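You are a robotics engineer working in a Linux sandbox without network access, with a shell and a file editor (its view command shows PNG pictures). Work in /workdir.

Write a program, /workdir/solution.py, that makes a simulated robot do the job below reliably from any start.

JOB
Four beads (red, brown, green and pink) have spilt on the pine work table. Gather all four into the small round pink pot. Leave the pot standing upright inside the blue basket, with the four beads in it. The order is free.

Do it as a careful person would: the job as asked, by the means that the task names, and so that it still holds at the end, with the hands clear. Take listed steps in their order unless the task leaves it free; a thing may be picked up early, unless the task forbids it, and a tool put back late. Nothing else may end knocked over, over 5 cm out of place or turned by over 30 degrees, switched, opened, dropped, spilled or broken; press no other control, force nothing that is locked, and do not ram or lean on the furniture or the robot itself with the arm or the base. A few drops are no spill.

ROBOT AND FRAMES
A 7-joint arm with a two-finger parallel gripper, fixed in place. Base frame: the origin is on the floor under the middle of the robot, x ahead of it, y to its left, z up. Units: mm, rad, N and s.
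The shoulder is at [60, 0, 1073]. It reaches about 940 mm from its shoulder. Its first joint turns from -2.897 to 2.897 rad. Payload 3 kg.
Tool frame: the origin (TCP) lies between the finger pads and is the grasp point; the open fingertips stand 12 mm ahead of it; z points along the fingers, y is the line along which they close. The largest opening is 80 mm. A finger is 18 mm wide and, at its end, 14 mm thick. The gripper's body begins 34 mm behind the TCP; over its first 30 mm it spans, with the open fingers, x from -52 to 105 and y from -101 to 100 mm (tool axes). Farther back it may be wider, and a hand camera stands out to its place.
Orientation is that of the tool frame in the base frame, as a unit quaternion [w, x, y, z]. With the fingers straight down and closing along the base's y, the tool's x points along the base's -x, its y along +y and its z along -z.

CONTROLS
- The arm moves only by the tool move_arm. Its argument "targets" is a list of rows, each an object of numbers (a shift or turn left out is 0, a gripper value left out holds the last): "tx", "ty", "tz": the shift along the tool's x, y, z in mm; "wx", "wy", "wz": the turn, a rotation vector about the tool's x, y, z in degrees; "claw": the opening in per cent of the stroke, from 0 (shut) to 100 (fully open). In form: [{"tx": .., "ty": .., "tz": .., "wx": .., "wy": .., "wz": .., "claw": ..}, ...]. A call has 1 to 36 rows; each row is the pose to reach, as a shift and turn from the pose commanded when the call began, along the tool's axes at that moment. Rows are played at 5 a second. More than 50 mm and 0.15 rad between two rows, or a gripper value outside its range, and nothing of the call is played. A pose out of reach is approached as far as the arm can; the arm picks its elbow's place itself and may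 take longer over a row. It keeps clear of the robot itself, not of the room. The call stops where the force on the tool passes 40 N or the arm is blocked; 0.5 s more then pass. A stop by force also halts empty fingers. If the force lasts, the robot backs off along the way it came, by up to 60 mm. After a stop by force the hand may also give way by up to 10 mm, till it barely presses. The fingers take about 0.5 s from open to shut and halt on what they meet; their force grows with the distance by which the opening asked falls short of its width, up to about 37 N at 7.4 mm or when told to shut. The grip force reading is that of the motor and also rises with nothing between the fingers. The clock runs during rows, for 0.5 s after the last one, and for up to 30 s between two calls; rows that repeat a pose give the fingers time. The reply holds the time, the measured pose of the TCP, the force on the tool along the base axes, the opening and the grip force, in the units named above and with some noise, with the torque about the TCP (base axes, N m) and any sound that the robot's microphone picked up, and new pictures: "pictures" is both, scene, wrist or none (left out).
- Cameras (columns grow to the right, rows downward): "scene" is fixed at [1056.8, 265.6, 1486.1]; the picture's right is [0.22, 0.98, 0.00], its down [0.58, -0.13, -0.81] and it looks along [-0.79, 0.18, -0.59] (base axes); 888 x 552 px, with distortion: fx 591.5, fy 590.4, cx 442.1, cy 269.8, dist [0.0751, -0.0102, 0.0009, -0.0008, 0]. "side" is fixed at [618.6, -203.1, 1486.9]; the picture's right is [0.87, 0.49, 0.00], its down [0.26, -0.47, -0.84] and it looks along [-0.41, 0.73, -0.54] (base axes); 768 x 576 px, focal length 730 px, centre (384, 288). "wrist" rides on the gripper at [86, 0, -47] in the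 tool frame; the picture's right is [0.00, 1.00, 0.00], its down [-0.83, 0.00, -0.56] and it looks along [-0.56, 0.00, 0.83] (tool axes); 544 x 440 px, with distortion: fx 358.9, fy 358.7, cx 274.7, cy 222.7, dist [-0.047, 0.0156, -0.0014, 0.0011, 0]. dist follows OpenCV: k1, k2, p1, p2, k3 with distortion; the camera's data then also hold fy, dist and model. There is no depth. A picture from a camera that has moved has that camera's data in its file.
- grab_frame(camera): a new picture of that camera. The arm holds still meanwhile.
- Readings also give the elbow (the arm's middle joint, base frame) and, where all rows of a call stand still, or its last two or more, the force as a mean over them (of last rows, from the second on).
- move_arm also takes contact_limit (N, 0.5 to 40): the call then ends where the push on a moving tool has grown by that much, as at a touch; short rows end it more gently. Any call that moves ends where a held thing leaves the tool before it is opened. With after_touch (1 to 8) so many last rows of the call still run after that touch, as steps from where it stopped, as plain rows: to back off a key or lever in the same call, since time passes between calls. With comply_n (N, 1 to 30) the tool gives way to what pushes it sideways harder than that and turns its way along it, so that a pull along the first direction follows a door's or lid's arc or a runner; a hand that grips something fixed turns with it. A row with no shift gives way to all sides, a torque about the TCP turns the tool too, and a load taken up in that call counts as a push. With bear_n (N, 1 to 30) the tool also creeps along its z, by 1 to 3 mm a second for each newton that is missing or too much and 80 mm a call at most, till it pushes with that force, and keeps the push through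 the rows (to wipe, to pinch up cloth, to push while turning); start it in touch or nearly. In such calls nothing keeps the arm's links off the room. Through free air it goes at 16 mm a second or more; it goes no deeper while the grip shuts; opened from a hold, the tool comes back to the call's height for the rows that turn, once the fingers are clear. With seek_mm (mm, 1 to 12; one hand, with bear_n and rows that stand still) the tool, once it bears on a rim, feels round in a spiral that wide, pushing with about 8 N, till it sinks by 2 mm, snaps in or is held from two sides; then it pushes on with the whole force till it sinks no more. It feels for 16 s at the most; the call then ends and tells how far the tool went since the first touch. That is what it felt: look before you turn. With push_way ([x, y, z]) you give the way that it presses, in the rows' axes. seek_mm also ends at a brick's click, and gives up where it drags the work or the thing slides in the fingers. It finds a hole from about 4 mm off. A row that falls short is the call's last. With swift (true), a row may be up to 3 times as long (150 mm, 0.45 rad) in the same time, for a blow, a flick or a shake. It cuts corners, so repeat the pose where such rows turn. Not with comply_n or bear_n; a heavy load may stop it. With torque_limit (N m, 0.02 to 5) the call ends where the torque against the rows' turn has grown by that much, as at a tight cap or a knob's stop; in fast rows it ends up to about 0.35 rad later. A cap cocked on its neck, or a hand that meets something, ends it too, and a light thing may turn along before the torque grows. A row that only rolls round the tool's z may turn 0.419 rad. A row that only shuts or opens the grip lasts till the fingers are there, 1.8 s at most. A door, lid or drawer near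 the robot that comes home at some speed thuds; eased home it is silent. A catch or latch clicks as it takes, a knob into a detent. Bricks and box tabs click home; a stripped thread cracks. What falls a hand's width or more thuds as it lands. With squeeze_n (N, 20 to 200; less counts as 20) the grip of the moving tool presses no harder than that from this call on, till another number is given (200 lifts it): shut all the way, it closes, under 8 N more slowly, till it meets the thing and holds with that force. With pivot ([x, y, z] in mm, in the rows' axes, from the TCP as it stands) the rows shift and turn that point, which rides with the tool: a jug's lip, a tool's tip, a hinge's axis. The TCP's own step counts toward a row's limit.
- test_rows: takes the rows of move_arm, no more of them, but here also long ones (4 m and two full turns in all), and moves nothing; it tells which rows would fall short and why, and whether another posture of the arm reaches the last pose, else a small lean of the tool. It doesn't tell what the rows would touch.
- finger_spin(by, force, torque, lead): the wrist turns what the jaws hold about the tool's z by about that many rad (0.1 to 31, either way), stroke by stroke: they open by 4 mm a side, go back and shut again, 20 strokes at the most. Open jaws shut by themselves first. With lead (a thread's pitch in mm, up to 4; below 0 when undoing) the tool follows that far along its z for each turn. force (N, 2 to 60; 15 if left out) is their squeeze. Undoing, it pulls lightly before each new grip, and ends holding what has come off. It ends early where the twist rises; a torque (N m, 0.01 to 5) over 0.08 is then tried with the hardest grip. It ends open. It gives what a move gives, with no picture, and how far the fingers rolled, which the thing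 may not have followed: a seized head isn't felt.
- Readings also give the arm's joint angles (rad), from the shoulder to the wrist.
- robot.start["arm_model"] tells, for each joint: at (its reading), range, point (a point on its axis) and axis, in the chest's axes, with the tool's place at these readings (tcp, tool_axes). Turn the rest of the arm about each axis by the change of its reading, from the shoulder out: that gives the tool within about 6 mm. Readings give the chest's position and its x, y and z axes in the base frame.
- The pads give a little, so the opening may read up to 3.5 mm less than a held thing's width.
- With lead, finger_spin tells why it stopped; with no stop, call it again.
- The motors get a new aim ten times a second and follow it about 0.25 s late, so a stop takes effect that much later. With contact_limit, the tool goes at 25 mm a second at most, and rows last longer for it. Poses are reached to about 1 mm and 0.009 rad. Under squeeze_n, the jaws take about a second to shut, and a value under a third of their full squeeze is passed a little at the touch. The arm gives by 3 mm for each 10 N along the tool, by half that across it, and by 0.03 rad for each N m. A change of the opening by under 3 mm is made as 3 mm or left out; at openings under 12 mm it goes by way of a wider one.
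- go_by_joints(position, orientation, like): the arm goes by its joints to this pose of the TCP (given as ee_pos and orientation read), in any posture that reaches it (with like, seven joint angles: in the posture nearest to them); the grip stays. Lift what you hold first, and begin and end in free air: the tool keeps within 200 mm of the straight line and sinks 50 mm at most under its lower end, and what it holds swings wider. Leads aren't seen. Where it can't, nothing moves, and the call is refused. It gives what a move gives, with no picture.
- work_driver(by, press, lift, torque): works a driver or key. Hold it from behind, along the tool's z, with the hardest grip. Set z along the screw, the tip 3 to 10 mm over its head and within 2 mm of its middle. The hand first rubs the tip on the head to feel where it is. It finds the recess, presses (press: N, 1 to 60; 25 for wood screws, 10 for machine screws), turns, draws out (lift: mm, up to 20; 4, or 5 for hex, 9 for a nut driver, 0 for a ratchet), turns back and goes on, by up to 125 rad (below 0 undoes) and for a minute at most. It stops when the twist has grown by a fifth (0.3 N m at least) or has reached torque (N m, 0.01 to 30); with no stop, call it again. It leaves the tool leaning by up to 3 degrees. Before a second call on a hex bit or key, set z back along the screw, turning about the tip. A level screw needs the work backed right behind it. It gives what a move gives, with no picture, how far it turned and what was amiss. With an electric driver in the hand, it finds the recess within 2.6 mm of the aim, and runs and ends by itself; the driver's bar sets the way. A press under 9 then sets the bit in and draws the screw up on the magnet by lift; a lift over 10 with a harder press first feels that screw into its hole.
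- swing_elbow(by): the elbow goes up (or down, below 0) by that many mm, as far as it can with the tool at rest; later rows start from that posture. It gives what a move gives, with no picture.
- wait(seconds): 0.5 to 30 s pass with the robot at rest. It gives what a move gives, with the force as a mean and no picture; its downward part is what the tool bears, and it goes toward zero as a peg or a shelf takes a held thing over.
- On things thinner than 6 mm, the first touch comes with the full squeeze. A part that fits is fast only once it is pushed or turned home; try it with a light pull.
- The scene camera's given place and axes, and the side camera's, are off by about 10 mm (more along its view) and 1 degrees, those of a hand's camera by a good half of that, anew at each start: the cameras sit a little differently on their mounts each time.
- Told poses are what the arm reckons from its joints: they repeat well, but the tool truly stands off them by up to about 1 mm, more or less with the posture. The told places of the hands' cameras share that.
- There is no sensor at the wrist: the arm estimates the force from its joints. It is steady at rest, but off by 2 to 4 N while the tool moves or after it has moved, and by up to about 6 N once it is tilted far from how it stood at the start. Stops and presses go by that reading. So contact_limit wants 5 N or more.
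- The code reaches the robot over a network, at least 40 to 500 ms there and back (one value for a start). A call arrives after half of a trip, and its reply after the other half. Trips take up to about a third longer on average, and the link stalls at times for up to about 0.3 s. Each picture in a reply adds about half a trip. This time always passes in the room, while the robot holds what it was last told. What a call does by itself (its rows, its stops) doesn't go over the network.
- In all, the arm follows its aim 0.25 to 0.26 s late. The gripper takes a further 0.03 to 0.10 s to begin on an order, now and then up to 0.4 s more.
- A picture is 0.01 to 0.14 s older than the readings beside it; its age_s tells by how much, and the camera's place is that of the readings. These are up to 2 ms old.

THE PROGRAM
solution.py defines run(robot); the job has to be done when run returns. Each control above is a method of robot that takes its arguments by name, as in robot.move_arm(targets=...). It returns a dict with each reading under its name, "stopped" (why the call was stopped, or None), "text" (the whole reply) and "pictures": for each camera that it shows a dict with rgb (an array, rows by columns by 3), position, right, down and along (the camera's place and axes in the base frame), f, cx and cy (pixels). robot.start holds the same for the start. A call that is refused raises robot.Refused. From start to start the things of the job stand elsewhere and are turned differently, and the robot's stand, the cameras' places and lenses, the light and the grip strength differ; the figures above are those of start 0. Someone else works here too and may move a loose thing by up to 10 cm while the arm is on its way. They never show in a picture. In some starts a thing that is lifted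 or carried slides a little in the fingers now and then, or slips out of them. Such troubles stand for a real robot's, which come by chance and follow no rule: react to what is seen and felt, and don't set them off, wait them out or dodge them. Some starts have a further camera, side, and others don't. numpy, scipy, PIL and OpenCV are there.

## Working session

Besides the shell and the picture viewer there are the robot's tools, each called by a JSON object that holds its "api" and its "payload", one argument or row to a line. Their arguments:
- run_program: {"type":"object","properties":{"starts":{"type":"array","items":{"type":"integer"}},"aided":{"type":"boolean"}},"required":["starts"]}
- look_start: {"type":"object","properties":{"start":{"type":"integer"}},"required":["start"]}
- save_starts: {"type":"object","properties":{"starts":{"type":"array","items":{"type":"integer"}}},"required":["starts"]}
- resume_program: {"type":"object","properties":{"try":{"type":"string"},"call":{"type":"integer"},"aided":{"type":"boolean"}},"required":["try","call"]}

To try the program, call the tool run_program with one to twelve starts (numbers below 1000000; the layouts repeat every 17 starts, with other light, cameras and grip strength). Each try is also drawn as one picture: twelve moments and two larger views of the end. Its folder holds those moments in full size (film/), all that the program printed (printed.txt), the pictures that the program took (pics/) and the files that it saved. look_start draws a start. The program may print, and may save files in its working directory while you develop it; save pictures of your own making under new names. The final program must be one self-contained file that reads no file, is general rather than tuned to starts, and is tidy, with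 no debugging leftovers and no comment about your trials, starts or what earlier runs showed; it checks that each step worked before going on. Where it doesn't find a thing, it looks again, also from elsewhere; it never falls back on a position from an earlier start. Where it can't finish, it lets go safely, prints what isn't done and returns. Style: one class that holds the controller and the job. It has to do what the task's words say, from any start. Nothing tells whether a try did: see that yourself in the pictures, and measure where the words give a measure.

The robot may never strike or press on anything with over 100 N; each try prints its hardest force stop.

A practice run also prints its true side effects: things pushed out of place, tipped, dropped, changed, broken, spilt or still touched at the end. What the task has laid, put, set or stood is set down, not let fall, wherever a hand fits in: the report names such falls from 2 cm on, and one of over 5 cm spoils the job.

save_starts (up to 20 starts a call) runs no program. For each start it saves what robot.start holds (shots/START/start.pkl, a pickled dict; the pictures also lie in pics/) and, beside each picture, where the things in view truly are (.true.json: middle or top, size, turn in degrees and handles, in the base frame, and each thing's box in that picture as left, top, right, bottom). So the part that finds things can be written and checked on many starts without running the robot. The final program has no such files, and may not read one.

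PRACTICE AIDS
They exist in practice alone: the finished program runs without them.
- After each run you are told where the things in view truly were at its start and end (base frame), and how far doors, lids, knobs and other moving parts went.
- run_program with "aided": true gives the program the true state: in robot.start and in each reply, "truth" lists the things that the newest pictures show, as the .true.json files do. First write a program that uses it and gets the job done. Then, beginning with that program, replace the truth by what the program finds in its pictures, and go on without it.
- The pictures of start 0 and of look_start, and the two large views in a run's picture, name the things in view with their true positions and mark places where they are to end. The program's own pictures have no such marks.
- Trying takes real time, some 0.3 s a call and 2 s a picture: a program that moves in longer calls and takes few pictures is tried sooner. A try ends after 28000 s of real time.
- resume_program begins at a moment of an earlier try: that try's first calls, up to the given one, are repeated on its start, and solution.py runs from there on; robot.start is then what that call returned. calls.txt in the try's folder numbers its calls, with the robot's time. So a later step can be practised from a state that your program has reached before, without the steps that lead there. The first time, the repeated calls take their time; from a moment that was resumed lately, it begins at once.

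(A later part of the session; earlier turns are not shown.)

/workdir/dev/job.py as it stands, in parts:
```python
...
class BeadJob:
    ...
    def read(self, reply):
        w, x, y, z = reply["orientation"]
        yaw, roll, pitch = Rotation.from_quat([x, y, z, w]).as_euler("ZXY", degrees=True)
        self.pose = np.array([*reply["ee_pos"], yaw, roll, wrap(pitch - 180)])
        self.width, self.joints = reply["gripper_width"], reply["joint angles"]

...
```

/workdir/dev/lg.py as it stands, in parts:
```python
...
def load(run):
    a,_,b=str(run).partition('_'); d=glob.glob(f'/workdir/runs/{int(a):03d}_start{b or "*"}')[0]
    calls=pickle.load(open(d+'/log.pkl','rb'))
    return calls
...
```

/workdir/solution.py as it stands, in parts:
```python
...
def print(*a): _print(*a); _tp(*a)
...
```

```bash
cd /workdir && sed -n 800,1191p dev/job.py
```

```text
    # ---------------------------------------------------------------- the beads

    def plan_bead_grip(self, bead):
        """A pose with the bead between the pads, near their lowest corner, just over the table.

        Where room is short, the hand stands off centre, so that one finger comes down closer to the bead.
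        """
        options = np.array(list(product(range(0, 360, 10), (-25, -12, 0, 12, 22, 32, 42), (0, -4.5, 4.5))))
        yaw, pitch, off_centre = options.T
        aside = np.interp(pitch, (-42, -25, 0, 25, 42), (5, 4.5, 0, -4.5, -5))
        sin, cos = np.sin(np.radians(np.abs(pitch))), np.cos(np.radians(pitch))
        depth = (BEAD_HEIGHT / 2 - 2.0 - (9 - np.abs(aside)) * sin) / cos
        poses = np.zeros((len(options), 6))
        poses[:, 3], poses[:, 5] = yaw, pitch
        between_pads = np.column_stack([aside, off_centre, 12 - depth])[:, None]
        poses[:, :3] = self.places[bead][:3] + (0, 0, BEAD_HEIGHT / 2) - to_base(poses, between_pads)[:, 0]
        usable = self.reachable(poses) & (to_base(poses, BODY)[..., 2].min(1) > self.table_z + 10)
        if not usable.any():
            raise RuntimeError(f"the {bead} bead is out of reach")
        poses, awkward = poses[usable], (0.12 * np.abs(pitch) + 0.5 * np.abs(off_centre))[usable]
        room = self.room(poses, hand_points(BEAD_OPENING, 2 * BEAD_RADIUS), (bead,))
        fingers = to_base(poses, np.array([[0, 30.0, 0], [0, -30.0, 0]]))[..., :2]
        over_edge = np.clip(15 - self.on_map(self.edge_room, fingers).min(1), 0, 40)
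        return poses[self.choose(poses, np.interp(room, (-30, 3, 12), (-60, 6, 10)) - awkward - 0.08 * over_edge)]

    def pick_bead(self, bead):
        self.find(bead)
        if self.within("pot", self.places[bead]):
            return
        for _ in range(3):
            planned, pose = self.places[bead], self.plan_bead_grip(bead)
            self.grip(BEAD_OPENING)
            self.hover(pose, 42.0)
            if not self.observe(bead):
                self.failed.append(pose)
                raise RuntimeError(f"the {bead} bead is not under the hand")
            shift = self.places[bead][:2] - planned[:2]
            if np.linalg.norm(shift) < 4:
                break
        else:
            raise RuntimeError(f"the {bead} bead does not lie still")
        pose[:2] += shift
        if not self.descend(pose, 4.0) and self.pose[2] > pose[2] + 3.5:
            self.failed.append(pose)
            raise RuntimeError(f"the hand met something on its way down to the {bead} bead")
        self.take(bead, (12.0, 21.0))

    def take(self, name, widths):
        """Shut the fingers on a thing, and check by their opening that they hold it."""
        self.grip(0.0)
        if not widths[0] <= self.width <= widths[1]:
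            self.failed.append(self.pose)
            self.grip(min(self.width + 14, FULL_OPENING))
            raise RuntimeError(f"the fingers missed the {self.title(name)}")
        self.held, self.taken_at = name, self.pose
        self.handled.add(name)
        self.load = (shape_points(name, self.places[name]) - self.pose[:3]) @ tool_axes(self.pose)

    def let_go(self, opening):
        self.held = None
        self.grip(opening)

    def plan_release(self):
        """The pose that brings the held bead lowest over a free spot of the pot's floor."""
        pot, bead = self.places["pot"], self.load
        spots = np.vstack([(0, 0)] + [radius * heading(np.arange(0, 360, 30)) for radius in (6, 11, 15, 19)])
        pitch = self.taken_at[5]
        poses = np.array([[0, 0, 0, yaw, 0, lean] for yaw in range(0, 360, 15) for lean in (0, 6, 12, 18, 24)], float)
        poses[:, :3] = pot[:3] - tool_axes(poses) @ bead.mean(0) + (0, 0, 25)
        poses = poses[self.reachable(poses)]
        if len(poses) == 0:
            raise RuntimeError("the pot is out of reach")
        spots, poses = np.repeat(spots, len(poses), 0), np.tile(poses, (len(spots), 1))
        poses[:, :2] += spots
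        points = np.vstack([hand_points(RELEASE_OPENING), bead])
        poses[:, 2] = self.lowest(poses, points[points[:, 2] > -66], 2.5) + 1.0
        fall = to_base(poses, bead)[..., 2].min(1) - pot[2] - VESSELS["pot"]["floor"]
        others = np.array([self.places[other][:2] - pot[:2] for other in self.potted] or [(99.0, 99.0)])
        space = np.linalg.norm(spots[:, None] - others, axis=-1).min(1)
        cost = fall + 3 * np.maximum(fall - 16, 0) + 3 * np.maximum(21 - space, 0) + 0.05 * np.abs(poses[:, 5] - pitch)
        leaves_room = 0.9 * np.linalg.norm(spots, axis=1) * (len(self.potted) < len(BEADS) - 1)
        return poses[self.choose(poses, leaves_room - cost)]

    def put_bead(self, bead):
        for _ in range(6):
            if self.pot_shifted:
                self.inspect_pot()
            planned, pose = self.places["pot"], self.plan_release()
            over_rim = planned[2] - self.table_z + VESSELS["pot"]["height"] + 7.0
            lift = self.raised(pose, 7.0, over_rim)[2] - pose[2]
            self.hover(pose, lift)
            in_view = self.observe("pot")
            if not in_view:
                self.inspect_pot()
            shift = self.places["pot"][:2] - planned[:2]
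            if np.linalg.norm(shift) > 5:
                continue
            if not in_view:
                self.hover(pose, lift)
            pose[:2] += shift
            if self.descend(pose, 3.0) or self.pose[2] < pose[2] + 3:
                self.let_go(RELEASE_OPENING)
                self.potted.add(bead)
                self.places[bead] = self.places["pot"]
                self.rise(45)
                return
            self.failed.append(pose)
            self.pot_shifted = True
            self.rise(pose[2] + lift - self.pose[2])
        raise RuntimeError(f"the {bead} bead would not go down into the pot")

    # ---------------------------------------------------------------- the pot and the basket

    def pot_grips(self, pot, yaws, sides, heights):
        """Poses that pinch the pot's wall, the pads lying flat on it."""
        vessel, poses = VESSELS["pot"], []
        for yaw, side, height in product(yaws, sides, heights):
            radius = vessel["half"][0] - vessel["wall"] / 2 - vessel["taper"] * (1 - height / vessel["height"])
            pose = np.array([*pot[:2], pot[2] + height, yaw, side * wall_slope("pot"), POT_PITCH])
            pose[:2] -= side * radius * heading(yaw + 90) + 2.0 * heading(yaw)
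            poses.append(pose)
        return np.array(poses)

    def fits_in_basket(self, grip, pot):
        """Poses in the basket's own frame that stand a pot held like this on its floor, and their room."""
        basket = np.zeros(4)
        load = (shape_points("pot", pot) + (0, 0, 1) - grip[:3]) @ tool_axes(grip)
        points = np.vstack([hand_points(POT_OPENING), load])
        z = grip[2] - pot[2] + VESSELS["basket"]["floor"]
        poses = np.array([[x, y, z, yaw + flip, *grip[4:]] for x, y, yaw, flip in
                          product(range(-25, 26, 5), range(-15, 16, 5), (-8, 0, 8), (0, 180))])

        def widest_margin(batch):
            placed, margins = to_base(batch, points), np.full(len(batch), -np.inf)
            for margin in MARGINS:
                margins[(vessel_skyline("basket", basket, placed[..., :2], margin) <= placed[..., 2]).all(1)] = margin
            return margins

        room = in_batches(widest_margin, poses, 40)
        return poses[room >= 3], room[room >= 3]

    @staticmethod
    def from_basket(poses, basket):
        """Poses given in the basket's own frame, in the base frame."""
        out = np.array(poses, float)
        out[..., :2] = spin(out[..., :2], basket[3])
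        out[..., :4] += basket
        return out

    def basket_grips(self):
        """Poses in the basket's own frame that pinch the straight parts of its rim."""
        vessel, poses = VESSELS["basket"], []
        x, y = np.array(vessel["half"]) - 5.0
        for (along, across, inward), flip, side in product(((0, y, -90), (x, 0, 180), (x, 55, 180), (x, -55, 180)),
                                                           (0, 180), (1, -1)):
            poses.append([*spin((along, across), flip), vessel["height"] - 6,
                          inward + flip - 90 * side, side * wall_slope("basket"), 0.0])
        return np.array(poses)

    def basket_slides(self):
        """The shifts toward the shoulder that the basket can slide by, each with a measure of its drawbacks."""
        basket, vessel = self.places["basket"], VESSELS["basket"]
        half = np.array(vessel["half"])
        grid = box_points(-np.append(half, 0), np.append(half, 0), 5.0)[:, :2]
        underside = basket[2] + vessel["height"] * np.maximum(1 - (half - np.abs(grid)).min(1) / vessel["taper"], 0)
        foot = np.split(shape_points("basket", basket), 2)[1][:, :2]
        overhang_now = min(self.on_map(self.edge_room, foot).min(), 0)
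        yield np.zeros(2), 0.0
        for turn in (0, 15, -15, 30, -30, 45, -45):
            way, grazes = heading(self.polar([*basket, 0, 0])[1] + 180 + turn), False
            for length in range(10, 260, 10):
                xy = basket[:2] + spin(grid, basket[3]) + length * way
                ahead = rim_distance("basket", basket, xy) > vessel["hides"] + 6
                near, deep = ((self.skyline(xy[ahead], margin, ("basket",)) > underside[ahead] + 12).any()
                              for margin in (6.0, -6.0))
                overhang = overhang_now - self.on_map(self.edge_room, foot + length * way).min()
                if deep or overhang > 25:
                    break
                grazes |= near
                yield length * way, 3.5 + 0.01 * length + 0.1 * max(overhang, 0) + 15.0 * grazes

    def plan_basket_place(self):
        """Where the basket should stand for the hand to reach into it with room: as it is, if that will do."""
        pot, options = self.places["pot"], []
        poses, room = self.fits_in_basket(self.pot_grips(pot, (0,), (1,), (32,))[0], pot)
        for shift, drawbacks in self.basket_slides():
            place = self.places["basket"] + (*shift, 0, 0)
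            fits = self.from_basket(poses, place)
            in_reach = self.reachable(fits) & (self.stretch(fits) < WRIST_REACH - 8 * shift.any())
            if in_reach.any():
                options.append((min(room[in_reach].max(), 12) - drawbacks, place))
        if not options:
            raise RuntimeError("the basket is out of reach, and the way to draw it nearer is not free")
        return max(options, key=lambda option: option[0])[1]

    def slide_basket(self, goal):
        """Take the basket by its rim and slide it over the table to a place."""
        basket, grips = self.places["basket"], self.basket_grips()
        goal = np.array([*goal[:3], basket[3] + wrap(goal[3] - basket[3], -90, 180)])
        starts, ends = self.from_basket(grips, basket), self.from_basket(grips, goal)
        way = (goal - basket)[:2] / max(np.linalg.norm((goal - basket)[:2]), 1)
        lever = np.abs((starts[:, :2] - basket[:2]) @ (way[1], -way[0]))
        score = -0.05 * lever - 0.02 * np.maximum(self.stretch(starts), self.stretch(ends))
        turns_freely = np.abs(self.polar(starts)[:, 3] - self.polar(ends)[:, 3]) < 90
        best = self.choose(starts, np.where(self.reachable(ends) & turns_freely, score, -np.inf))
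        self.grip(BASKET_OPENING)
        self.hover(starts[best], 40.0)
        if not self.descend(starts[best], 2.0):
            self.failed.append(starts[best])
            raise RuntimeError("the hand met something on its way down to the basket's rim")
        self.take("basket", (1.5, 12.0))
        self.play([ends[best]], 5.0, 1.5, contact_limit=15)
        self.let_go(BASKET_OPENING)
        self.rise(40)
        moved = [name for name in ("pot", *BEADS) if name in self.places and self.within("basket", self.places[name])]
        for name in moved:
            self.places[name] = self.places[name] + (*(goal - basket)[:2], 0, 0)
        self.places["basket"] = goal
        self.find("basket")

    def pick_pot(self):
        for _ in range(3):
            self.inspect_pot()
            planned = self.places["pot"]
            poses = self.pot_grips(planned, range(0, 360, 10), (1, -1), (30, 33, 36, 38))
            poses = poses[self.reachable(poses) & self.reachable(poses + 60 * UP)]
            if len(poses) == 0:
                raise RuntimeError("the pot is out of reach")
            points = hand_points(POT_OPENING, 3.0)
            outside = self.room(poses, points, ("pot", *self.potted))
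            inside = self.room(poses, finger_points(POT_OPENING).reshape(-1, 3), ("pot",))
            score = np.minimum(outside, 8) + 2 * np.minimum(inside, 3) - 0.3 * (poses[:, 2] - planned[2])
            pose = poses[self.choose(poses, score)]
            self.grip(POT_OPENING)
            self.hover(pose, 50.0)
            if not self.observe("pot"):
                self.failed.append(pose)
                raise RuntimeError("the pot is not under the hand")
            shift = self.places["pot"][:2] - planned[:2]
            if np.linalg.norm(shift) < 5:
                break
        else:
            raise RuntimeError("the pot does not stand still")
        pose[:2] += shift
        if not self.descend(pose, 5.0) and self.pose[2] > pose[2] + 5:
            self.failed.append(pose)
            raise RuntimeError("the hand met something on its way down to the pot's rim")
        self.take("pot", (1.5, 8.0))

    def watch_basket(self):
        """Which pixels of the fixed cameras show the basket, and which the bare table round it."""
        masks = []
        for camera, pine in self.fixed_pine.items():
            view = self.label(self.make_view(self.robot.grab_frame(camera=camera)["pictures"][camera], False), pine)
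            outline = self.project(view, shape_points("basket", self.places["basket"]))
            near = filled(view["open"].shape, outline.mean(0) + 1.5 * (outline - outline.mean(0)))
            masks.append((near & (view["labels"] == LABEL["basket"]), near & view["clean"]))
        return masks

    def basket_moved(self, before):
        """Whether basket and table have changed places in the fixed cameras' pictures."""
        return any(blobs((basket & now_bare) | (bare & now_basket), 60)
                   for (basket, bare), (now_basket, now_bare) in zip(before, self.watch_basket()))

    def put_pot(self, watched):
        fits, room = self.fits_in_basket(self.taken_at, self.places["pot"])
        room = room - 0.03 * np.linalg.norm(fits[:, :2], axis=1)
        lift = VESSELS["basket"]["height"] + 18
        for _ in range(3):
            poses = self.from_basket(fits, self.places["basket"])
            pose = poses[self.choose(poses, room - 0.01 * self.stretch(poses))]
            self.hover(pose, lift)
            if not self.basket_moved(watched):
                break
            self.find("basket")
            watched = self.watch_basket()
        else:
            raise RuntimeError("the basket does not stand still")
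        self.descend(pose - UP, 14.0)
        if self.pose[2] > pose[2] + 16:
            self.failed.append(pose)
            self.rise(pose[2] + lift - self.pose[2])
            raise RuntimeError("the hand met something on its way down into the basket")
        centre = to_base(self.pose, self.load).mean(0)
        self.let_go(POT_OPENING)
        self.settle("pot", np.array([*centre[:2], self.ground("pot", centre), 0.0]))
        self.rise(lift)

    def stow_pot(self):
        """Stand the pot in the basket, first drawing that nearer if the hand cannot reach into it."""
        if "pot" not in self.places:
            self.inspect_pot()
        if self.pot_is_stowed():
            return
        self.find("basket")
        place = self.plan_basket_place()
        if np.linalg.norm(place[:2] - self.places["basket"][:2]) > 1:
            if "basket" not in self.handled:
                self.basket_home = self.places["basket"]
            self.slide_basket(place)
        watched = self.watch_basket()
        self.pick_pot()
        self.put_pot(watched)

    def basket_is_home(self):
        if "basket" not in self.handled:
            return True
        if "basket" not in self.places:
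            return False
        off = self.places["basket"] - self.basket_home
        return np.linalg.norm(off[:2]) < 12 and abs(wrap(off[3], -90, 180)) < 6

    # ---------------------------------------------------------------- the job

    def recover(self, height=150.0):
        """Set down whatever is held on a free spot, open the fingers and lift the hand clear."""
        if self.held and self.held != "basket":
            shifts = np.array(list(product(range(-240, 241, 30), repeat=2)), float)
            poses = np.tile(self.taken_at, (len(shifts), 1))
            poses[:, :2] += shifts
            poses[:, 2] += self.table_z - to_base(self.taken_at, self.load)[:, 2].min()
            room = self.room(poses + 0.5 * UP, np.vstack([hand_points(BEAD_OPENING), self.load]))
            inland = np.minimum(self.on_map(self.edge_room, poses[:, :2]), 100)
            pose = poses[self.choose(poses, room + 0.3 * inland - 0.01 * np.linalg.norm(shifts, axis=1))]
            self.hover(pose, 15.0)
            self.descend(pose, 15.0)
            centre = to_base(self.pose, self.load).mean(0)
            self.settle(self.held, np.array([*centre[:2], self.table_z, 0.0]))
        self.let_go(min(max(self.width + 5, POT_OPENING), FULL_OPENING))
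        self.rise(max(self.table_z + height - self.pose[2], 0))

    def unload_here(self):
        """The last resort: lower what is held straight down until it rests, and leave it there."""
        if self.held:
            self.descend(self.pose + (self.table_z - to_base(self.pose, self.load)[:, 2].min()) * UP, 15.0)
            self.places.pop(self.held, None)
            self.let_go(self.width + 5)
        self.recover()

    def attempt(self, step, *arguments):
        """Do a step; if it fails in any way, say why and make the hand safe. Tells whether it worked."""
        for count, action in enumerate([lambda: step(*arguments), *[self.recover] * 3, self.unload_here]):
            try:
                action()
                return count == 0
            except Exception as trouble:
                print(f"Setback: {trouble}.")
        return False

    def gather(self, bead):
        if "pot" not in self.places:
            self.find("pot")
        self.pick_bead(bead)
        if self.held:
            self.put_bead(bead)

    def pot_is_stowed(self):
        return "pot" in self.places and self.within("basket", self.places["pot"])

    def run(self):
        if not self.attempt(self.survey):
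            print("Not done: the survey failed, so nothing was moved.")
            return
        self.attempt(self.find, "basket")
        tries = dict.fromkeys((*BEADS, "pot", "basket"), 5)
        while True:
            loose = [bead for bead in BEADS if bead not in self.potted and tries[bead] > 0]
            if loose:
                bead = max(loose, key=lambda name: (name in self.places, tries[name]))
                tries[bead] -= 1 if bead in self.places else 3
                self.attempt(self.gather, bead)
                self.attempt(self.inspect_pot)
            elif not self.pot_is_stowed() and tries["pot"] > 0:
                tries["pot"] -= 1
                self.attempt(self.stow_pot)
                self.attempt(self.inspect_pot)
            elif not self.basket_is_home() and tries["basket"] > 0:
                tries["basket"] -= 1
                if self.attempt(self.find, "basket"):
                    self.attempt(self.slide_basket, self.basket_home)
                self.attempt(self.inspect_pot)
            else:
                break
        self.attempt(self.recover, 250.0)
        missing = [f"the {bead} bead is not in the pot" for bead in BEADS if bead not in self.potted]
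        missing += ["the pot is not in the basket"] * (not self.pot_is_stowed())
        missing += ["the basket is not back in its place"] * (not self.basket_is_home())
        print(f"Not done: {'; '.join(missing)}." if missing else "Done: the pot is in the basket with its four beads.")


def run(robot):
    BeadJob(robot).run()
```

```bash
cd /workdir && cp dev/job.py solution.py && tail -4 solution.py && grep -n -i -E "open\(|truth|pickle|imwrite|\.save|debug|start [0-9]" solution.py; python3 -c "import ast;ast.parse(open('solution.py').read());print('ok')"; python3 -m pyflakes solution.py 2>&1 | head; md5sum solution.py; ls; ls tries 2>/dev/null | tail -3
```

```text
def run(robot):
    BeadJob(robot).run()
ok
python3.13: No module named pyflakes
fdb0a9b94ed1400627af6246caca90a0  solution.py
dev
mk.sh
pics
runs
shots
solution.py
start0
summ.py
```

{"api": "run_program", "payload": {
  "starts": [136,137,138,139,140,141,142,143,144],
  "aided": false
}}

```text
start 136: the program ran to its end; ended at 369 s after 171 calls; force stops 0; side effects: none; picture: runs/027_start136/film.png
truly, at the start (base frame, mm): big bead middle [392.0, 363.0, 768.0], turned 20.0 degrees; bead pot middle [233.0, 494.0, 780.0], turned -36.0 degrees; big bead middle [631.0, 569.0, 768.0], turned 14.0 degrees; big bead middle [136.0, 509.0, 768.0], turned -140.0 degrees; big bead middle [188.0, 362.0, 768.0], turned -166.0 degrees; blue basket top [42.0, 873.0, 764.0], turned 0.0 degrees
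truly, at the end (base frame, mm): big bead middle [59.0, 794.0, 777.0], turned 7.0 degrees; bead pot middle [52.0, 819.0, 784.0], turned -56.0 degrees; big bead middle [68.0, 831.0, 776.0], turned 111.0 degrees; big bead middle [40.0, 824.0, 776.0], turned -6.0 degrees; big bead middle [60.0, 812.0, 776.0], turned -131.0 degrees; blue basket top [43.0, 871.0, 764.0], turned 0.0 degrees; plastic basket middle [43.0, 871.0, 812.0], turned 0.0 degrees; card box middle [260.0, 680.0, 770.0], turned -52.0 degrees; large cable plug middle [297.0, 967.0, 763.0], turned -5.0 degrees; bubble blower toy middle [381.0, 833.0, 776.0], turned 80.0 degrees; charging cable middle [258.0, 1017.0, 762.0]; small cable plug middle [257.0, 1024.0, 763.0], turned 50.0 degrees; orange toy trigger middle [375.0, 813.0, 775.0], slid to -0.0 (shut 0.0, open 5.0); black charger middle [378.0, 673.0, 771.0], turned -70.0 degrees; cleaning bowl middle [-320.0, 1002.0, 891.0], turned -90.0 degrees
truly, parts that move: orange toy trigger slides from 0 (shut) to 5 (open) mm: -0 at the start, -0 to -0 on the way, -0 at the end; grey remote mode button slides from 0 (shut) to 2 (open) mm: -0 at the start, -0 to -0 on the way, -0 at the end; red stapler arm turns from 0 (shut) to 6 (open) degrees: -0 at the start, -0 to -0 on the way, -0 at the end; grey remote power button slides from 0 (shut) to 2 (open) mm: -0 at the start, -0 to -0 on the way, -0 at the end; grey remote swing button slides from 0 (shut) to 2 (open) mm: -0 at the start, -0 to -0 on the way, -0 at the end; grey remote fan button slides from 0 (shut) to 2 (open) mm: -0 at the start, -0 to -0 on the way, -0 at the end
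Setback: the pink bead is not under the hand.
Done: the pot is in the basket with its four beads.

start 137: the program ran to its end; ended at 354 s after 139 calls; force stops 0; side effects: none; picture: runs/027_start137/film.png
truly, at the start (base frame, mm): big bead middle [702.0, 506.0, 768.0], turned 39.0 degrees; bead pot middle [477.0, 448.0, 780.0], turned 124.0 degrees; big bead middle [681.0, 415.0, 768.0], turned 24.0 degrees; big bead middle [260.0, 519.0, 768.0], turned -64.0 degrees; big bead middle [481.0, 260.0, 768.0], turned -107.0 degrees; blue basket top [228.0, 726.0, 764.0], turned -24.0 degrees; card box middle [460.0, 580.0, 770.0], turned -52.0 degrees
truly, at the end (base frame, mm): big bead middle [207.0, 754.0, 777.0], turned -74.0 degrees; bead pot middle [231.0, 766.0, 784.0], turned 51.0 degrees; big bead middle [241.0, 775.0, 776.0], turned 161.0 degrees; big bead middle [244.0, 755.0, 776.0], turned -170.0 degrees; big bead middle [220.0, 775.0, 776.0], turned 132.0 degrees; blue basket top [228.0, 726.0, 764.0], turned -24.0 degrees; plastic basket middle [228.0, 726.0, 812.0], turned -24.0 degrees; card box middle [460.0, 580.0, 770.0], turned -52.0 degrees; small cable plug middle [457.0, 924.0, 763.0], turned 50.0 degrees; charging cable middle [458.0, 917.0, 762.0]; large cable plug middle [497.0, 867.0, 763.0], turned -5.0 degrees; bubble blower toy middle [581.0, 733.0, 776.0], turned 80.0 degrees; orange toy trigger middle [575.0, 713.0, 775.0], slid to -0.0 (shut 0.0, open 5.0); black charger middle [578.0, 573.0, 771.0], turned -70.0 degrees; cleaning bowl middle [-120.0, 902.0, 891.0], turned -90.0 degrees
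truly, parts that move: orange toy trigger slides from 0 (shut) to 5 (open) mm: -0 at the start, -0 to -0 on the way, -0 at the end; red stapler arm turns from 0 (shut) to 6 (open) degrees: -0 at the start, -0 to -0 on the way, -0 at the end; grey remote mode button slides from 0 (shut) to 2 (open) mm: -0 at the start, -0 to -0 on the way, -0 at the end; grey remote swing button slides from 0 (shut) to 2 (open) mm: -0 at the start, -0 to -0 on the way, -0 at the end; grey remote timer button slides from 0 (shut) to 2 (open) mm: -0 at the start, -0 to -0 on the way, -0 at the end
Done: the pot is in the basket with its four beads.

start 138: the program ran to its end; ended at 337 s after 132 calls; force stops 0; side effects: none; picture: runs/027_start138/film.png
truly, at the start (base frame, mm): big bead middle [691.0, 412.0, 768.0], turned 170.0 degrees; bead pot middle [347.0, 318.0, 780.0], turned 24.0 degrees; big bead middle [834.0, 220.0, 768.0], turned 44.0 degrees; big bead middle [477.0, 239.0, 768.0], turned 167.0 degrees; big bead middle [483.0, 513.0, 768.0], turned 153.0 degrees; blue basket top [331.0, 781.0, 764.0], turned -144.0 degrees; card box middle [560.0, 480.0, 770.0], turned -52.0 degrees
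truly, at the end (base frame, mm): big bead middle [383.0, 753.0, 776.0], turned -164.0 degrees; bead pot middle [359.0, 755.0, 784.0], turned 52.0 degrees; big bead middle [344.0, 742.0, 776.0], turned -5.0 degrees; big bead middle [356.0, 762.0, 776.0], turned -114.0 degrees; big bead middle [363.0, 744.0, 776.0], turned -1.0 degrees; blue basket top [331.0, 781.0, 764.0], turned -144.0 degrees; plastic basket middle [331.0, 781.0, 812.0], turned -144.0 degrees; small cable plug middle [557.0, 824.0, 763.0], turned 50.0 degrees; charging cable middle [558.0, 817.0, 762.0]; large cable plug middle [597.0, 767.0, 763.0], turned -5.0 degrees; cleaning bowl middle [-20.0, 802.0, 891.0], turned -90.0 degrees; card box middle [560.0, 480.0, 770.0], turned -52.0 degrees; bubble blower toy middle [681.0, 633.0, 776.0], turned 80.0 degrees; orange toy trigger middle [675.0, 613.0, 775.0], slid to -0.0 (shut 0.0, open 5.0)
truly, parts that move: orange toy trigger slides from 0 (shut) to 5 (open) mm: -0 at the start, -0 to -0 on the way, -0 at the end; red stapler arm turns from 0 (shut) to 6 (open) degrees: -0 at the start, -0 to -0 on the way, -0 at the end; grey remote mode button slides from 0 (shut) to 2 (open) mm: -0 at the start, -0 to -0 on the way, -0 at the end; grey remote swing button slides from 0 (shut) to 2 (open) mm: -0 at the start, -0 to -0 on the way, -0 at the end; grey remote timer button slides from 0 (shut) to 2 (open) mm: -0 at the start, -0 to -0 on the way, -0 at the end
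Done: the pot is in the basket with its four beads.

start 139: the program ran to its end; ended at 301 s after 134 calls; force stops 0; side effects: none; picture: runs/027_start139/film.png
truly, at the start (base frame, mm): big bead middle [725.0, 451.0, 768.0], turned -154.0 degrees; bead pot middle [626.0, 362.0, 780.0], turned 109.0 degrees; big bead middle [598.0, 474.0, 768.0], turned 112.0 degrees; big bead middle [64.0, 401.0, 768.0], turned 170.0 degrees; big bead middle [267.0, 576.0, 768.0], turned 2.0 degrees
truly, at the end (base frame, mm): big bead middle [184.0, 751.0, 776.0], turned -80.0 degrees; bead pot middle [183.0, 741.0, 784.0], turned -172.0 degrees; big bead middle [177.0, 727.0, 776.0], turned 38.0 degrees; big bead middle [168.0, 743.0, 776.0], turned -29.0 degrees; big bead middle [194.0, 735.0, 776.0], turned 59.0 degrees; blue basket top [167.0, 779.0, 764.0], turned 25.0 degrees; plastic basket middle [167.0, 779.0, 812.0], turned 25.0 degrees; cleaning bowl middle [-170.0, 902.0, 891.0], turned -90.0 degrees; card box middle [410.0, 580.0, 770.0], turned -52.0 degrees; small cable plug middle [407.0, 924.0, 763.0], turned 50.0 degrees; charging cable middle [408.0, 917.0, 762.0]; large cable plug middle [447.0, 867.0, 763.0], turned -5.0 degrees; bubble blower toy middle [531.0, 733.0, 776.0], turned 80.0 degrees; orange toy trigger middle [525.0, 713.0, 775.0], slid to -0.0 (shut 0.0, open 5.0)
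truly, parts that move: orange toy trigger slides from 0 (shut) to 5 (open) mm: -0 at the start, -0 to -0 on the way, -0 at the end; red stapler arm turns from 0 (shut) to 6 (open) degrees: -0 at the start, -0 to -0 on the way, -0 at the end; grey remote mode button slides from 0 (shut) to 2 (open) mm: -0 at the start, -0 to -0 on the way, -0 at the end; grey remote swing button slides from 0 (shut) to 2 (open) mm: -0 at the start, -0 to -0 on the way, -0 at the end; grey remote timer button slides from 0 (shut) to 2 (open) mm: -0 at the start, -0 to -0 on the way, -0 at the end; grey remote power button slides from 0 (shut) to 2 (open) mm: -0 at the start, -0 to -0 on the way, -0 at the end; blue pencil case lid turns from 0 (shut) to 170 (open) degrees: -0 at the start, -0 to -0 on the way, -0 at the end
Done: the pot is in the basket with its four beads.

start 140: the program ran to its end; ended at 322 s after 134 calls; force stops 0; side effects: none; picture: runs/027_start140/film.png
truly, at the start (base frame, mm): big bead middle [870.0, 318.0, 768.0], turned -156.0 degrees; bead pot middle [713.0, 349.0, 780.0], turned -5.0 degrees; big bead middle [529.0, 286.0, 768.0], turned -120.0 degrees; big bead middle [613.0, 388.0, 768.0], turned 135.0 degrees; big bead middle [288.0, 296.0, 768.0], turned -72.0 degrees; blue basket top [286.0, 781.0, 764.0], turned 14.0 degrees; plastic basket middle [286.0, 781.0, 812.0], turned 14.0 degrees; card box middle [510.0, 580.0, 770.0], turned -52.0 degrees
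truly, at the end (base frame, mm): big bead middle [289.0, 719.0, 776.0], turned -85.0 degrees; bead pot middle [298.0, 737.0, 784.0], turned 44.0 degrees; big bead middle [308.0, 764.0, 777.0], turned -20.0 degrees; big bead middle [286.0, 741.0, 776.0], turned 95.0 degrees; big bead middle [312.0, 734.0, 776.0], turned -178.0 degrees; blue basket top [286.0, 781.0, 764.0], turned 14.0 degrees; plastic basket middle [286.0, 781.0, 812.0], turned 14.0 degrees; card box middle [510.0, 580.0, 770.0], turned -52.0 degrees; cleaning bowl middle [-70.0, 902.0, 891.0], turned -90.0 degrees; small cable plug middle [507.0, 924.0, 763.0], turned 50.0 degrees; charging cable middle [508.0, 917.0, 762.0]; large cable plug middle [547.0, 867.0, 763.0], turned -5.0 degrees; bubble blower toy middle [631.0, 733.0, 776.0], turned 80.0 degrees; orange toy trigger middle [625.0, 713.0, 775.0], slid to -0.0 (shut 0.0, open 5.0)
truly, parts that move: orange toy trigger slides from 0 (shut) to 5 (open) mm: -0 at the start, -0 to -0 on the way, -0 at the end; red stapler arm turns from 0 (shut) to 6 (open) degrees: -0 at the start, -0 to -0 on the way, -0 at the end; grey remote mode button slides from 0 (shut) to 2 (open) mm: -0 at the start, -0 to -0 on the way, -0 at the end; grey remote swing button slides from 0 (shut) to 2 (open) mm: -0 at the start, -0 to -0 on the way, -0 at the end; grey remote timer button slides from 0 (shut) to 2 (open) mm: -0 at the start, -0 to -0 on the way, -0 at the end
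Done: the pot is in the basket with its four beads.

start 141: the program ran to its end; ended at 327 s after 147 calls; force stops 0; side effects: none; picture: runs/027_start141/film.png
truly, at the start (base frame, mm): big bead middle [475.0, 329.0, 768.0], turned 60.0 degrees; bead pot middle [736.0, 438.0, 780.0], turned -101.0 degrees; big bead middle [548.0, 361.0, 768.0], turned 41.0 degrees; big bead middle [183.0, 431.0, 768.0], turned -10.0 degrees; big bead middle [299.0, 261.0, 768.0], turned 5.0 degrees
truly, at the end (base frame, mm): big bead middle [269.0, 802.0, 777.0], turned 89.0 degrees; bead pot middle [246.0, 801.0, 784.0], turned -63.0 degrees; big bead middle [249.0, 803.0, 776.0], turned 61.0 degrees; big bead middle [235.0, 793.0, 776.0], turned 16.0 degrees; big bead middle [250.0, 822.0, 776.0], turned -165.0 degrees; blue basket top [268.0, 766.0, 764.0], turned 23.0 degrees; plastic basket middle [268.0, 766.0, 812.0], turned 23.0 degrees; cleaning bowl middle [-70.0, 902.0, 891.0], turned -90.0 degrees; small cable plug middle [507.0, 924.0, 763.0], turned 50.0 degrees; charging cable middle [508.0, 917.0, 762.0]; large cable plug middle [547.0, 867.0, 763.0], turned -5.0 degrees; card box middle [510.0, 580.0, 770.0], turned -52.0 degrees
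truly, parts that move: orange toy trigger slides from 0 (shut) to 5 (open) mm: -0 at the start, -0 to -0 on the way, -0 at the end; red stapler arm turns from 0 (shut) to 6 (open) degrees: -0 at the start, -0 to -0 on the way, -0 at the end; grey remote power button slides from 0 (shut) to 2 (open) mm: -0 at the start, -0 to -0 on the way, -0 at the end; grey remote swing button slides from 0 (shut) to 2 (open) mm: -0 at the start, -0 to -0 on the way, -0 at the end; grey remote mode button slides from 0 (shut) to 2 (open) mm: -0 at the start, -0 to -0 on the way, -0 at the end; blue pencil case lid turns from 0 (shut) to 170 (open) degrees: -0 at the start, -0 to -0 on the way, -0 at the end
Setback: the brown bead slipped out of the fingers.
Done: the pot is in the basket with its four beads.

start 142: the program ran to its end; ended at 375 s after 165 calls; force stops 0; side effects: none; picture: runs/027_start142/film.png
truly, at the start (base frame, mm): big bead middle [672.0, 459.0, 768.0], turned 40.0 degrees; bead pot middle [562.0, 372.0, 780.0], turned 133.0 degrees; big bead middle [359.0, 362.0, 768.0], turned -4.0 degrees; big bead middle [327.0, 499.0, 768.0], turned -66.0 degrees; big bead middle [458.0, 493.0, 768.0], turned 85.0 degrees; blue basket top [180.0, 899.0, 764.0], turned -32.0 degrees
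truly, at the end (base frame, mm): big bead middle [169.0, 854.0, 777.0], turned -38.0 degrees; bead pot middle [165.0, 857.0, 784.0], turned 133.0 degrees; big bead middle [145.0, 838.0, 777.0], turned 139.0 degrees; big bead middle [146.0, 858.0, 777.0], turned 123.0 degrees; big bead middle [174.0, 830.0, 777.0], turned 102.0 degrees; blue basket top [181.0, 897.0, 764.0], turned -31.0 degrees; plastic basket middle [181.0, 897.0, 812.0], turned -31.0 degrees; cleaning bowl middle [-170.0, 952.0, 891.0], turned -90.0 degrees; small cable plug middle [407.0, 974.0, 763.0], turned 50.0 degrees; charging cable middle [408.0, 967.0, 762.0]; large cable plug middle [447.0, 917.0, 763.0], turned -5.0 degrees; card box middle [410.0, 630.0, 770.0], turned -52.0 degrees; bubble blower toy middle [531.0, 783.0, 776.0], turned 80.0 degrees; orange toy trigger middle [525.0, 763.0, 775.0], slid to -0.0 (shut 0.0, open 5.0)
truly, parts that move: orange toy trigger slides from 0 (shut) to 5 (open) mm: -0 at the start, -0 to -0 on the way, -0 at the end; red stapler arm turns from 0 (shut) to 6 (open) degrees: -0 at the start, -0 to -0 on the way, -0 at the end; grey remote mode button slides from 0 (shut) to 2 (open) mm: -0 at the start, -0 to -0 on the way, -0 at the end; grey remote swing button slides from 0 (shut) to 2 (open) mm: -0 at the start, -0 to -0 on the way, -0 at the end
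Done: the pot is in the basket with its four beads.

start 143: the program ran to its end; ended at 432 s after 178 calls; force stops 0; side effects: none; picture: runs/027_start143/film.png
truly, at the start (base frame, mm): big bead middle [607.0, 435.0, 768.0], turned -108.0 degrees; bead pot middle [747.0, 442.0, 780.0], turned 139.0 degrees; big bead middle [696.0, 329.0, 768.0], turned 29.0 degrees; big bead middle [614.0, 312.0, 768.0], turned -34.0 degrees; big bead middle [305.0, 333.0, 768.0], turned -5.0 degrees; blue basket top [343.0, 850.0, 764.0], turned 4.0 degrees
truly, at the end (base frame, mm): big bead middle [363.0, 881.0, 777.0], turned 130.0 degrees; bead pot middle [340.0, 889.0, 784.0], turned 132.0 degrees; big bead middle [326.0, 878.0, 777.0], turned 72.0 degrees; big bead middle [345.0, 875.0, 776.0], turned -94.0 degrees; big bead middle [334.0, 895.0, 777.0], turned -76.0 degrees; blue basket top [348.0, 849.0, 764.0], turned 3.0 degrees; plastic basket middle [348.0, 849.0, 812.0], turned 3.0 degrees; small cable plug middle [507.0, 924.0, 763.0], turned 50.0 degrees; charging cable middle [508.0, 917.0, 762.0]; large cable plug middle [547.0, 867.0, 763.0], turned -5.0 degrees; bubble blower toy middle [631.0, 733.0, 776.0], turned 80.0 degrees; card box middle [510.0, 580.0, 770.0], turned -52.0 degrees; orange toy trigger middle [625.0, 713.0, 775.0], slid to -0.0 (shut 0.0, open 5.0); cleaning bowl middle [-70.0, 902.0, 891.0], turned -90.0 degrees
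truly, parts that move: orange toy trigger slides from 0 (shut) to 5 (open) mm: -0 at the start, -0 to -0 on the way, -0 at the end; red stapler arm turns from 0 (shut) to 6 (open) degrees: -0 at the start, -0 to -0 on the way, -0 at the end; grey remote mode button slides from 0 (shut) to 2 (open) mm: -0 at the start, -0 to -0 on the way, -0 at the end; grey remote swing button slides from 0 (shut) to 2 (open) mm: -0 at the start, -0 to -0 on the way, -0 at the end; blue pencil case lid turns from 0 (shut) to 170 (open) degrees: -0 at the start, -0 to -0 on the way, -0 at the end
Setback: the pot slipped out of the fingers.
Done: the pot is in the basket with its four beads.

start 144: the program ran to its end; ended at 297 s after 137 calls; force stops 0; side effects: none; picture: runs/027_start144/film.png
truly, at the start (base frame, mm): big bead middle [484.0, 615.0, 768.0], turned -2.0 degrees; bead pot middle [444.0, 413.0, 780.0], turned -56.0 degrees; big bead middle [640.0, 501.0, 768.0], turned 30.0 degrees; big bead middle [284.0, 564.0, 768.0], turned 7.0 degrees; big bead middle [292.0, 400.0, 768.0], turned -109.0 degrees; blue basket top [31.0, 778.0, 764.0], turned 101.0 degrees
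truly, at the end (base frame, mm): big bead middle [84.0, 805.0, 777.0], turned 123.0 degrees; bead pot middle [69.0, 782.0, 784.0], turned 64.0 degrees; big bead middle [71.0, 773.0, 776.0], turned 8.0 degrees; big bead middle [64.0, 796.0, 776.0], turned -15.0 degrees; big bead middle [90.0, 788.0, 776.0], turned -110.0 degrees; blue basket top [31.0, 778.0, 764.0], turned 101.0 degrees; plastic basket middle [31.0, 778.0, 812.0], turned 101.0 degrees; card box middle [260.0, 680.0, 770.0], turned -52.0 degrees; bubble blower toy middle [381.0, 833.0, 776.0], turned 80.0 degrees; orange toy trigger middle [375.0, 813.0, 775.0], slid to -0.0 (shut 0.0, open 5.0); black charger middle [378.0, 673.0, 771.0], turned -70.0 degrees; large cable plug middle [297.0, 967.0, 763.0], turned -5.0 degrees; charging cable middle [258.0, 1017.0, 762.0]; small cable plug middle [257.0, 1024.0, 763.0], turned 50.0 degrees
truly, parts that move: orange toy trigger slides from 0 (shut) to 5 (open) mm: -0 at the start, -0 to -0 on the way, -0 at the end; grey remote mode button slides from 0 (shut) to 2 (open) mm: -0 at the start, -0 to -0 on the way, -0 at the end; red stapler arm turns from 0 (shut) to 6 (open) degrees: -0 at the start, -0 to -0 on the way, -0 at the end; grey remote swing button slides from 0 (shut) to 2 (open) mm: -0 at the start, -0 to -0 on the way, -0 at the end; grey remote timer button slides from 0 (shut) to 2 (open) mm: -0 at the start, -0 to -0 on the way, -0 at the end
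Done: the pot is in the basket with its four beads.
```

View /workdir/runs/027_start143/film.png

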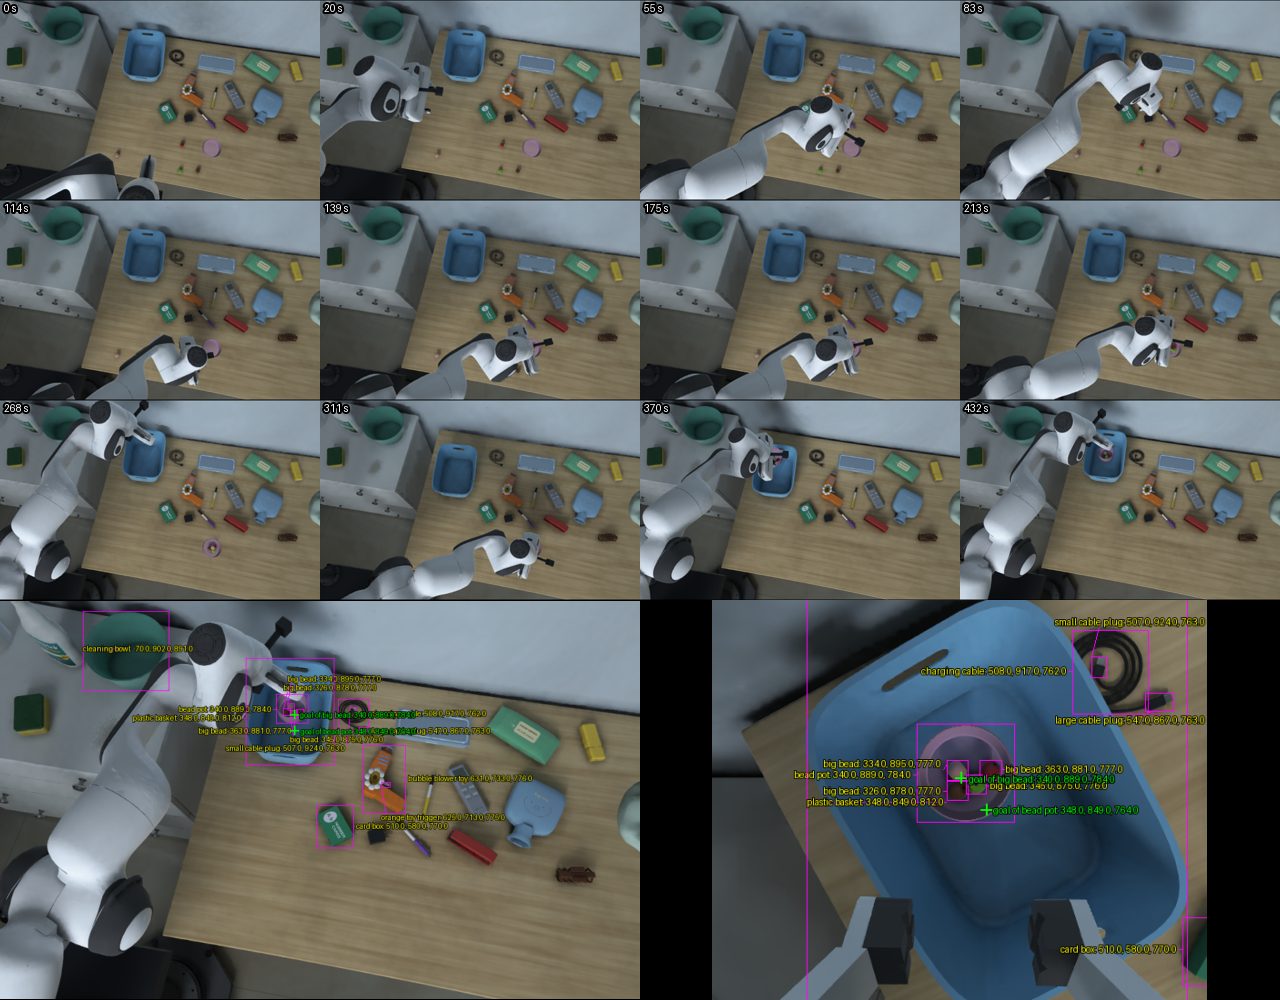

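```bash
cd /workdir && ls runs/027_start143 && grep -n -i -E "left|slip|thud|fell|stop" runs/027_start143/calls.txt | head; sed -n 1,3p runs/027_start143/calls.txt | cut -c1-300; grep -n -i -E "left|slip|thud|fell|stop" runs/027_start141/calls.txt | head; cat dev/lg.py
```

```text
calls.txt
film
film.png
pics
printed.txt
solution.py
1 1.9 s move_arm
2 6.3 s move_arm
3 6.8 s grab_frame
import pickle,sys,glob,cv2,numpy as np
sys.path.insert(0,'/workdir/dev')
np.set_printoptions(suppress=True,precision=1,linewidth=200)
def load(run):
    a,_,b=str(run).partition('_'); d=glob.glob(f'/workdir/runs/{int(a):03d}_start{b or "*"}')[0]
    calls=pickle.load(open(d+'/log.pkl','rb'))
    return calls
def dec(rep):
    r=dict(rep); r['pictures']={c:{**p,'rgb':cv2.imdecode(p['rgb'],1)} for c,p in rep.get('pictures',{}).items()}
    return r
def sheet(calls,idx,path,n=4,w=400):
    ims=[]
    for i in idx:
        for c,p in dec(calls[i][2])['pictures'].items():
            im=p['rgb'][...,::-1].copy(); im=cv2.resize(im,(w,int(w*0.8)),interpolation=cv2.INTER_AREA)
            cv2.putText(im,str(i),(4,18),0,0.6,(0,255,255),2); ims.append(im)
    while len(ims)%n: ims.append(ims[0]*0)
    cv2.imwrite(path,np.vstack([np.hstack(ims[i:i+n]) for i in range(0,len(ims),n)]))
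if __name__=='__main__':
    calls=load(sys.argv[1]); a,b=int(sys.argv[2]),int(sys.argv[3])
    from scipy.spatial.transform import Rotation
    for i in range(a,min(b+1,len(calls))):
        name,kw,rep=calls[i]
        if 'ee_pos' in rep:
            w,x,y,z=rep['orientation']; e=Rotation.from_quat([x,y,z,w]).as_euler('ZXY',degrees=True); e[2]=(e[2])%360-180
            print(i,name,len(kw.get('targets',[])),{k:v for k,v in kw.items() if k!='targets'},rep['time'],np.array(rep['ee_pos']),e,'w',rep['gripper_width'],'gf',rep['gripper_force'],'F',np.array(rep['force']),(rep['stopped'] or '')[:60])
        else: print(i,name,rep['text'][:100])
    idx=[i for i in range(a,min(b+1,len(calls))) if calls[i][2].get('pictures')]
    if idx: sheet(calls,idx[:int(sys.argv[4]) if len(sys.argv)>4 else 16],'/workdir/pics/sheet.png')
```

```bash
cd /workdir && sed -n 128,160p runs/027_start143/calls.txt | tr '\n' ';'; echo; ls runs/027_start143/pics | grep png | tail -24 | tr '\n' ' '
```

```text
128 311.3 s move_arm;129 313.5 s move_arm;130 315.5 s move_arm;131 317.2 s test_rows;132 321.5 s move_arm;133 323.3 s move_arm;134 324.7 s move_arm;135 327.8 s move_arm;136 328.2 s grab_frame;137 333.1 s move_arm;138 333.6 s grab_frame;139 336.2 s grab_frame;140 337.1 s grab_frame;141 342.0 s move_arm;142 342.4 s grab_frame;143 343.8 s test_rows;144 345.4 s move_arm;145 348.2 s move_arm;146 348.7 s grab_frame;147 352.4 s move_arm;148 354.7 s move_arm;149 356.5 s move_arm;150 358.3 s test_rows;151 363.9 s move_arm;152 369.0 s move_arm;153 369.5 s grab_frame;154 370.4 s grab_frame;155 374.5 s move_arm;156 377.9 s move_arm;157 381.6 s move_arm;158 383.5 s move_arm;159 386.9 s move_arm;160 389.7 s move_arm;
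104_wrist.png 111_wrist.png 113_wrist.png 118_wrist.png 126_wrist.png 133_wrist.png 135_wrist.png 148_wrist.png 149_scene.png 150_side.png 152_wrist.png 156_wrist.png 167_wrist.png 169_wrist.png 170_scene.png 171_side.png 173_wrist.png 177_wrist.png 185_scene.png 186_side.png 194_wrist.png 196_wrist.png 208_wrist.png 210_wrist.png 
```

```bash
cd /workdir && python3 - <<'E'
import cv2,numpy as np,glob,json
d='runs/027_start143/pics/'
names=['152_wrist','156_wrist','167_wrist','169_wrist','170_scene','171_side','173_wrist','177_wrist']
ims=[]
for n in names:
    im=cv2.imread(d+n+'.png'); im=cv2.resize(im,(400,320),interpolation=cv2.INTER_AREA); cv2.putText(im,n,(4,18),0,0.6,(0,255,255),2); ims.append(im)
    print(n, json.load(open(d+n+'.json')).get('position'))
cv2.imwrite('pics/slip143.png',np.vstack([np.hstack(ims[:4]),np.hstack(ims[4:])]))
E
```

```text
152_wrist [761.4, 435.6, 984.8]
156_wrist [804.2, 383.9, 914.2]
167_wrist [665.6, 532.7, 985.3]
169_wrist [334.7, 772.4, 1159.0]
170_scene [518.3, 300.2, 1880.4]
171_side [1213.5, 691.1, 1532.9]
173_wrist [683.0, 496.0, 984.5]
177_wrist [733.8, 449.8, 919.8]
```

View /workdir/pics/slip143.png

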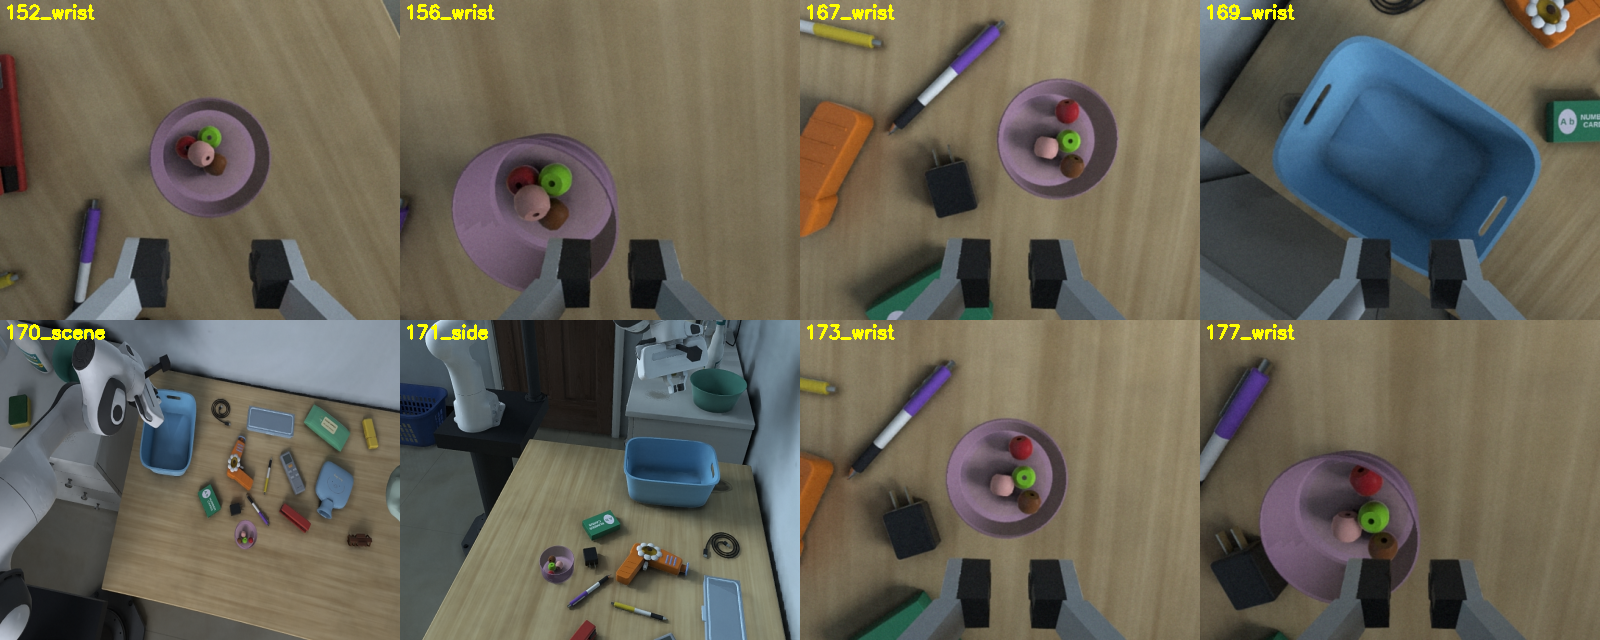

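```bash
cd /workdir && python3 - <<'E'
import cv2,numpy as np,glob,json,os
d='runs/027_start143/pics/'
names=sorted(os.path.basename(p)[:-4] for p in glob.glob(d+'*_wrist.png'))
names=[n for n in names if 60<=int(n[:3])<=135]
ims=[]
for n in names:
    im=cv2.imread(d+n+'.png'); im=cv2.resize(im,(320,256),interpolation=cv2.INTER_AREA); cv2.putText(im,n,(4,18),0,0.6,(0,255,255),2); ims.append(im)
while len(ims)%5: ims.append(ims[0]*0)
cv2.imwrite('pics/slip143b.png',np.vstack([np.hstack(ims[i:i+5]) for i in range(0,len(ims),5)]))
E
```

```text
(no output)
```

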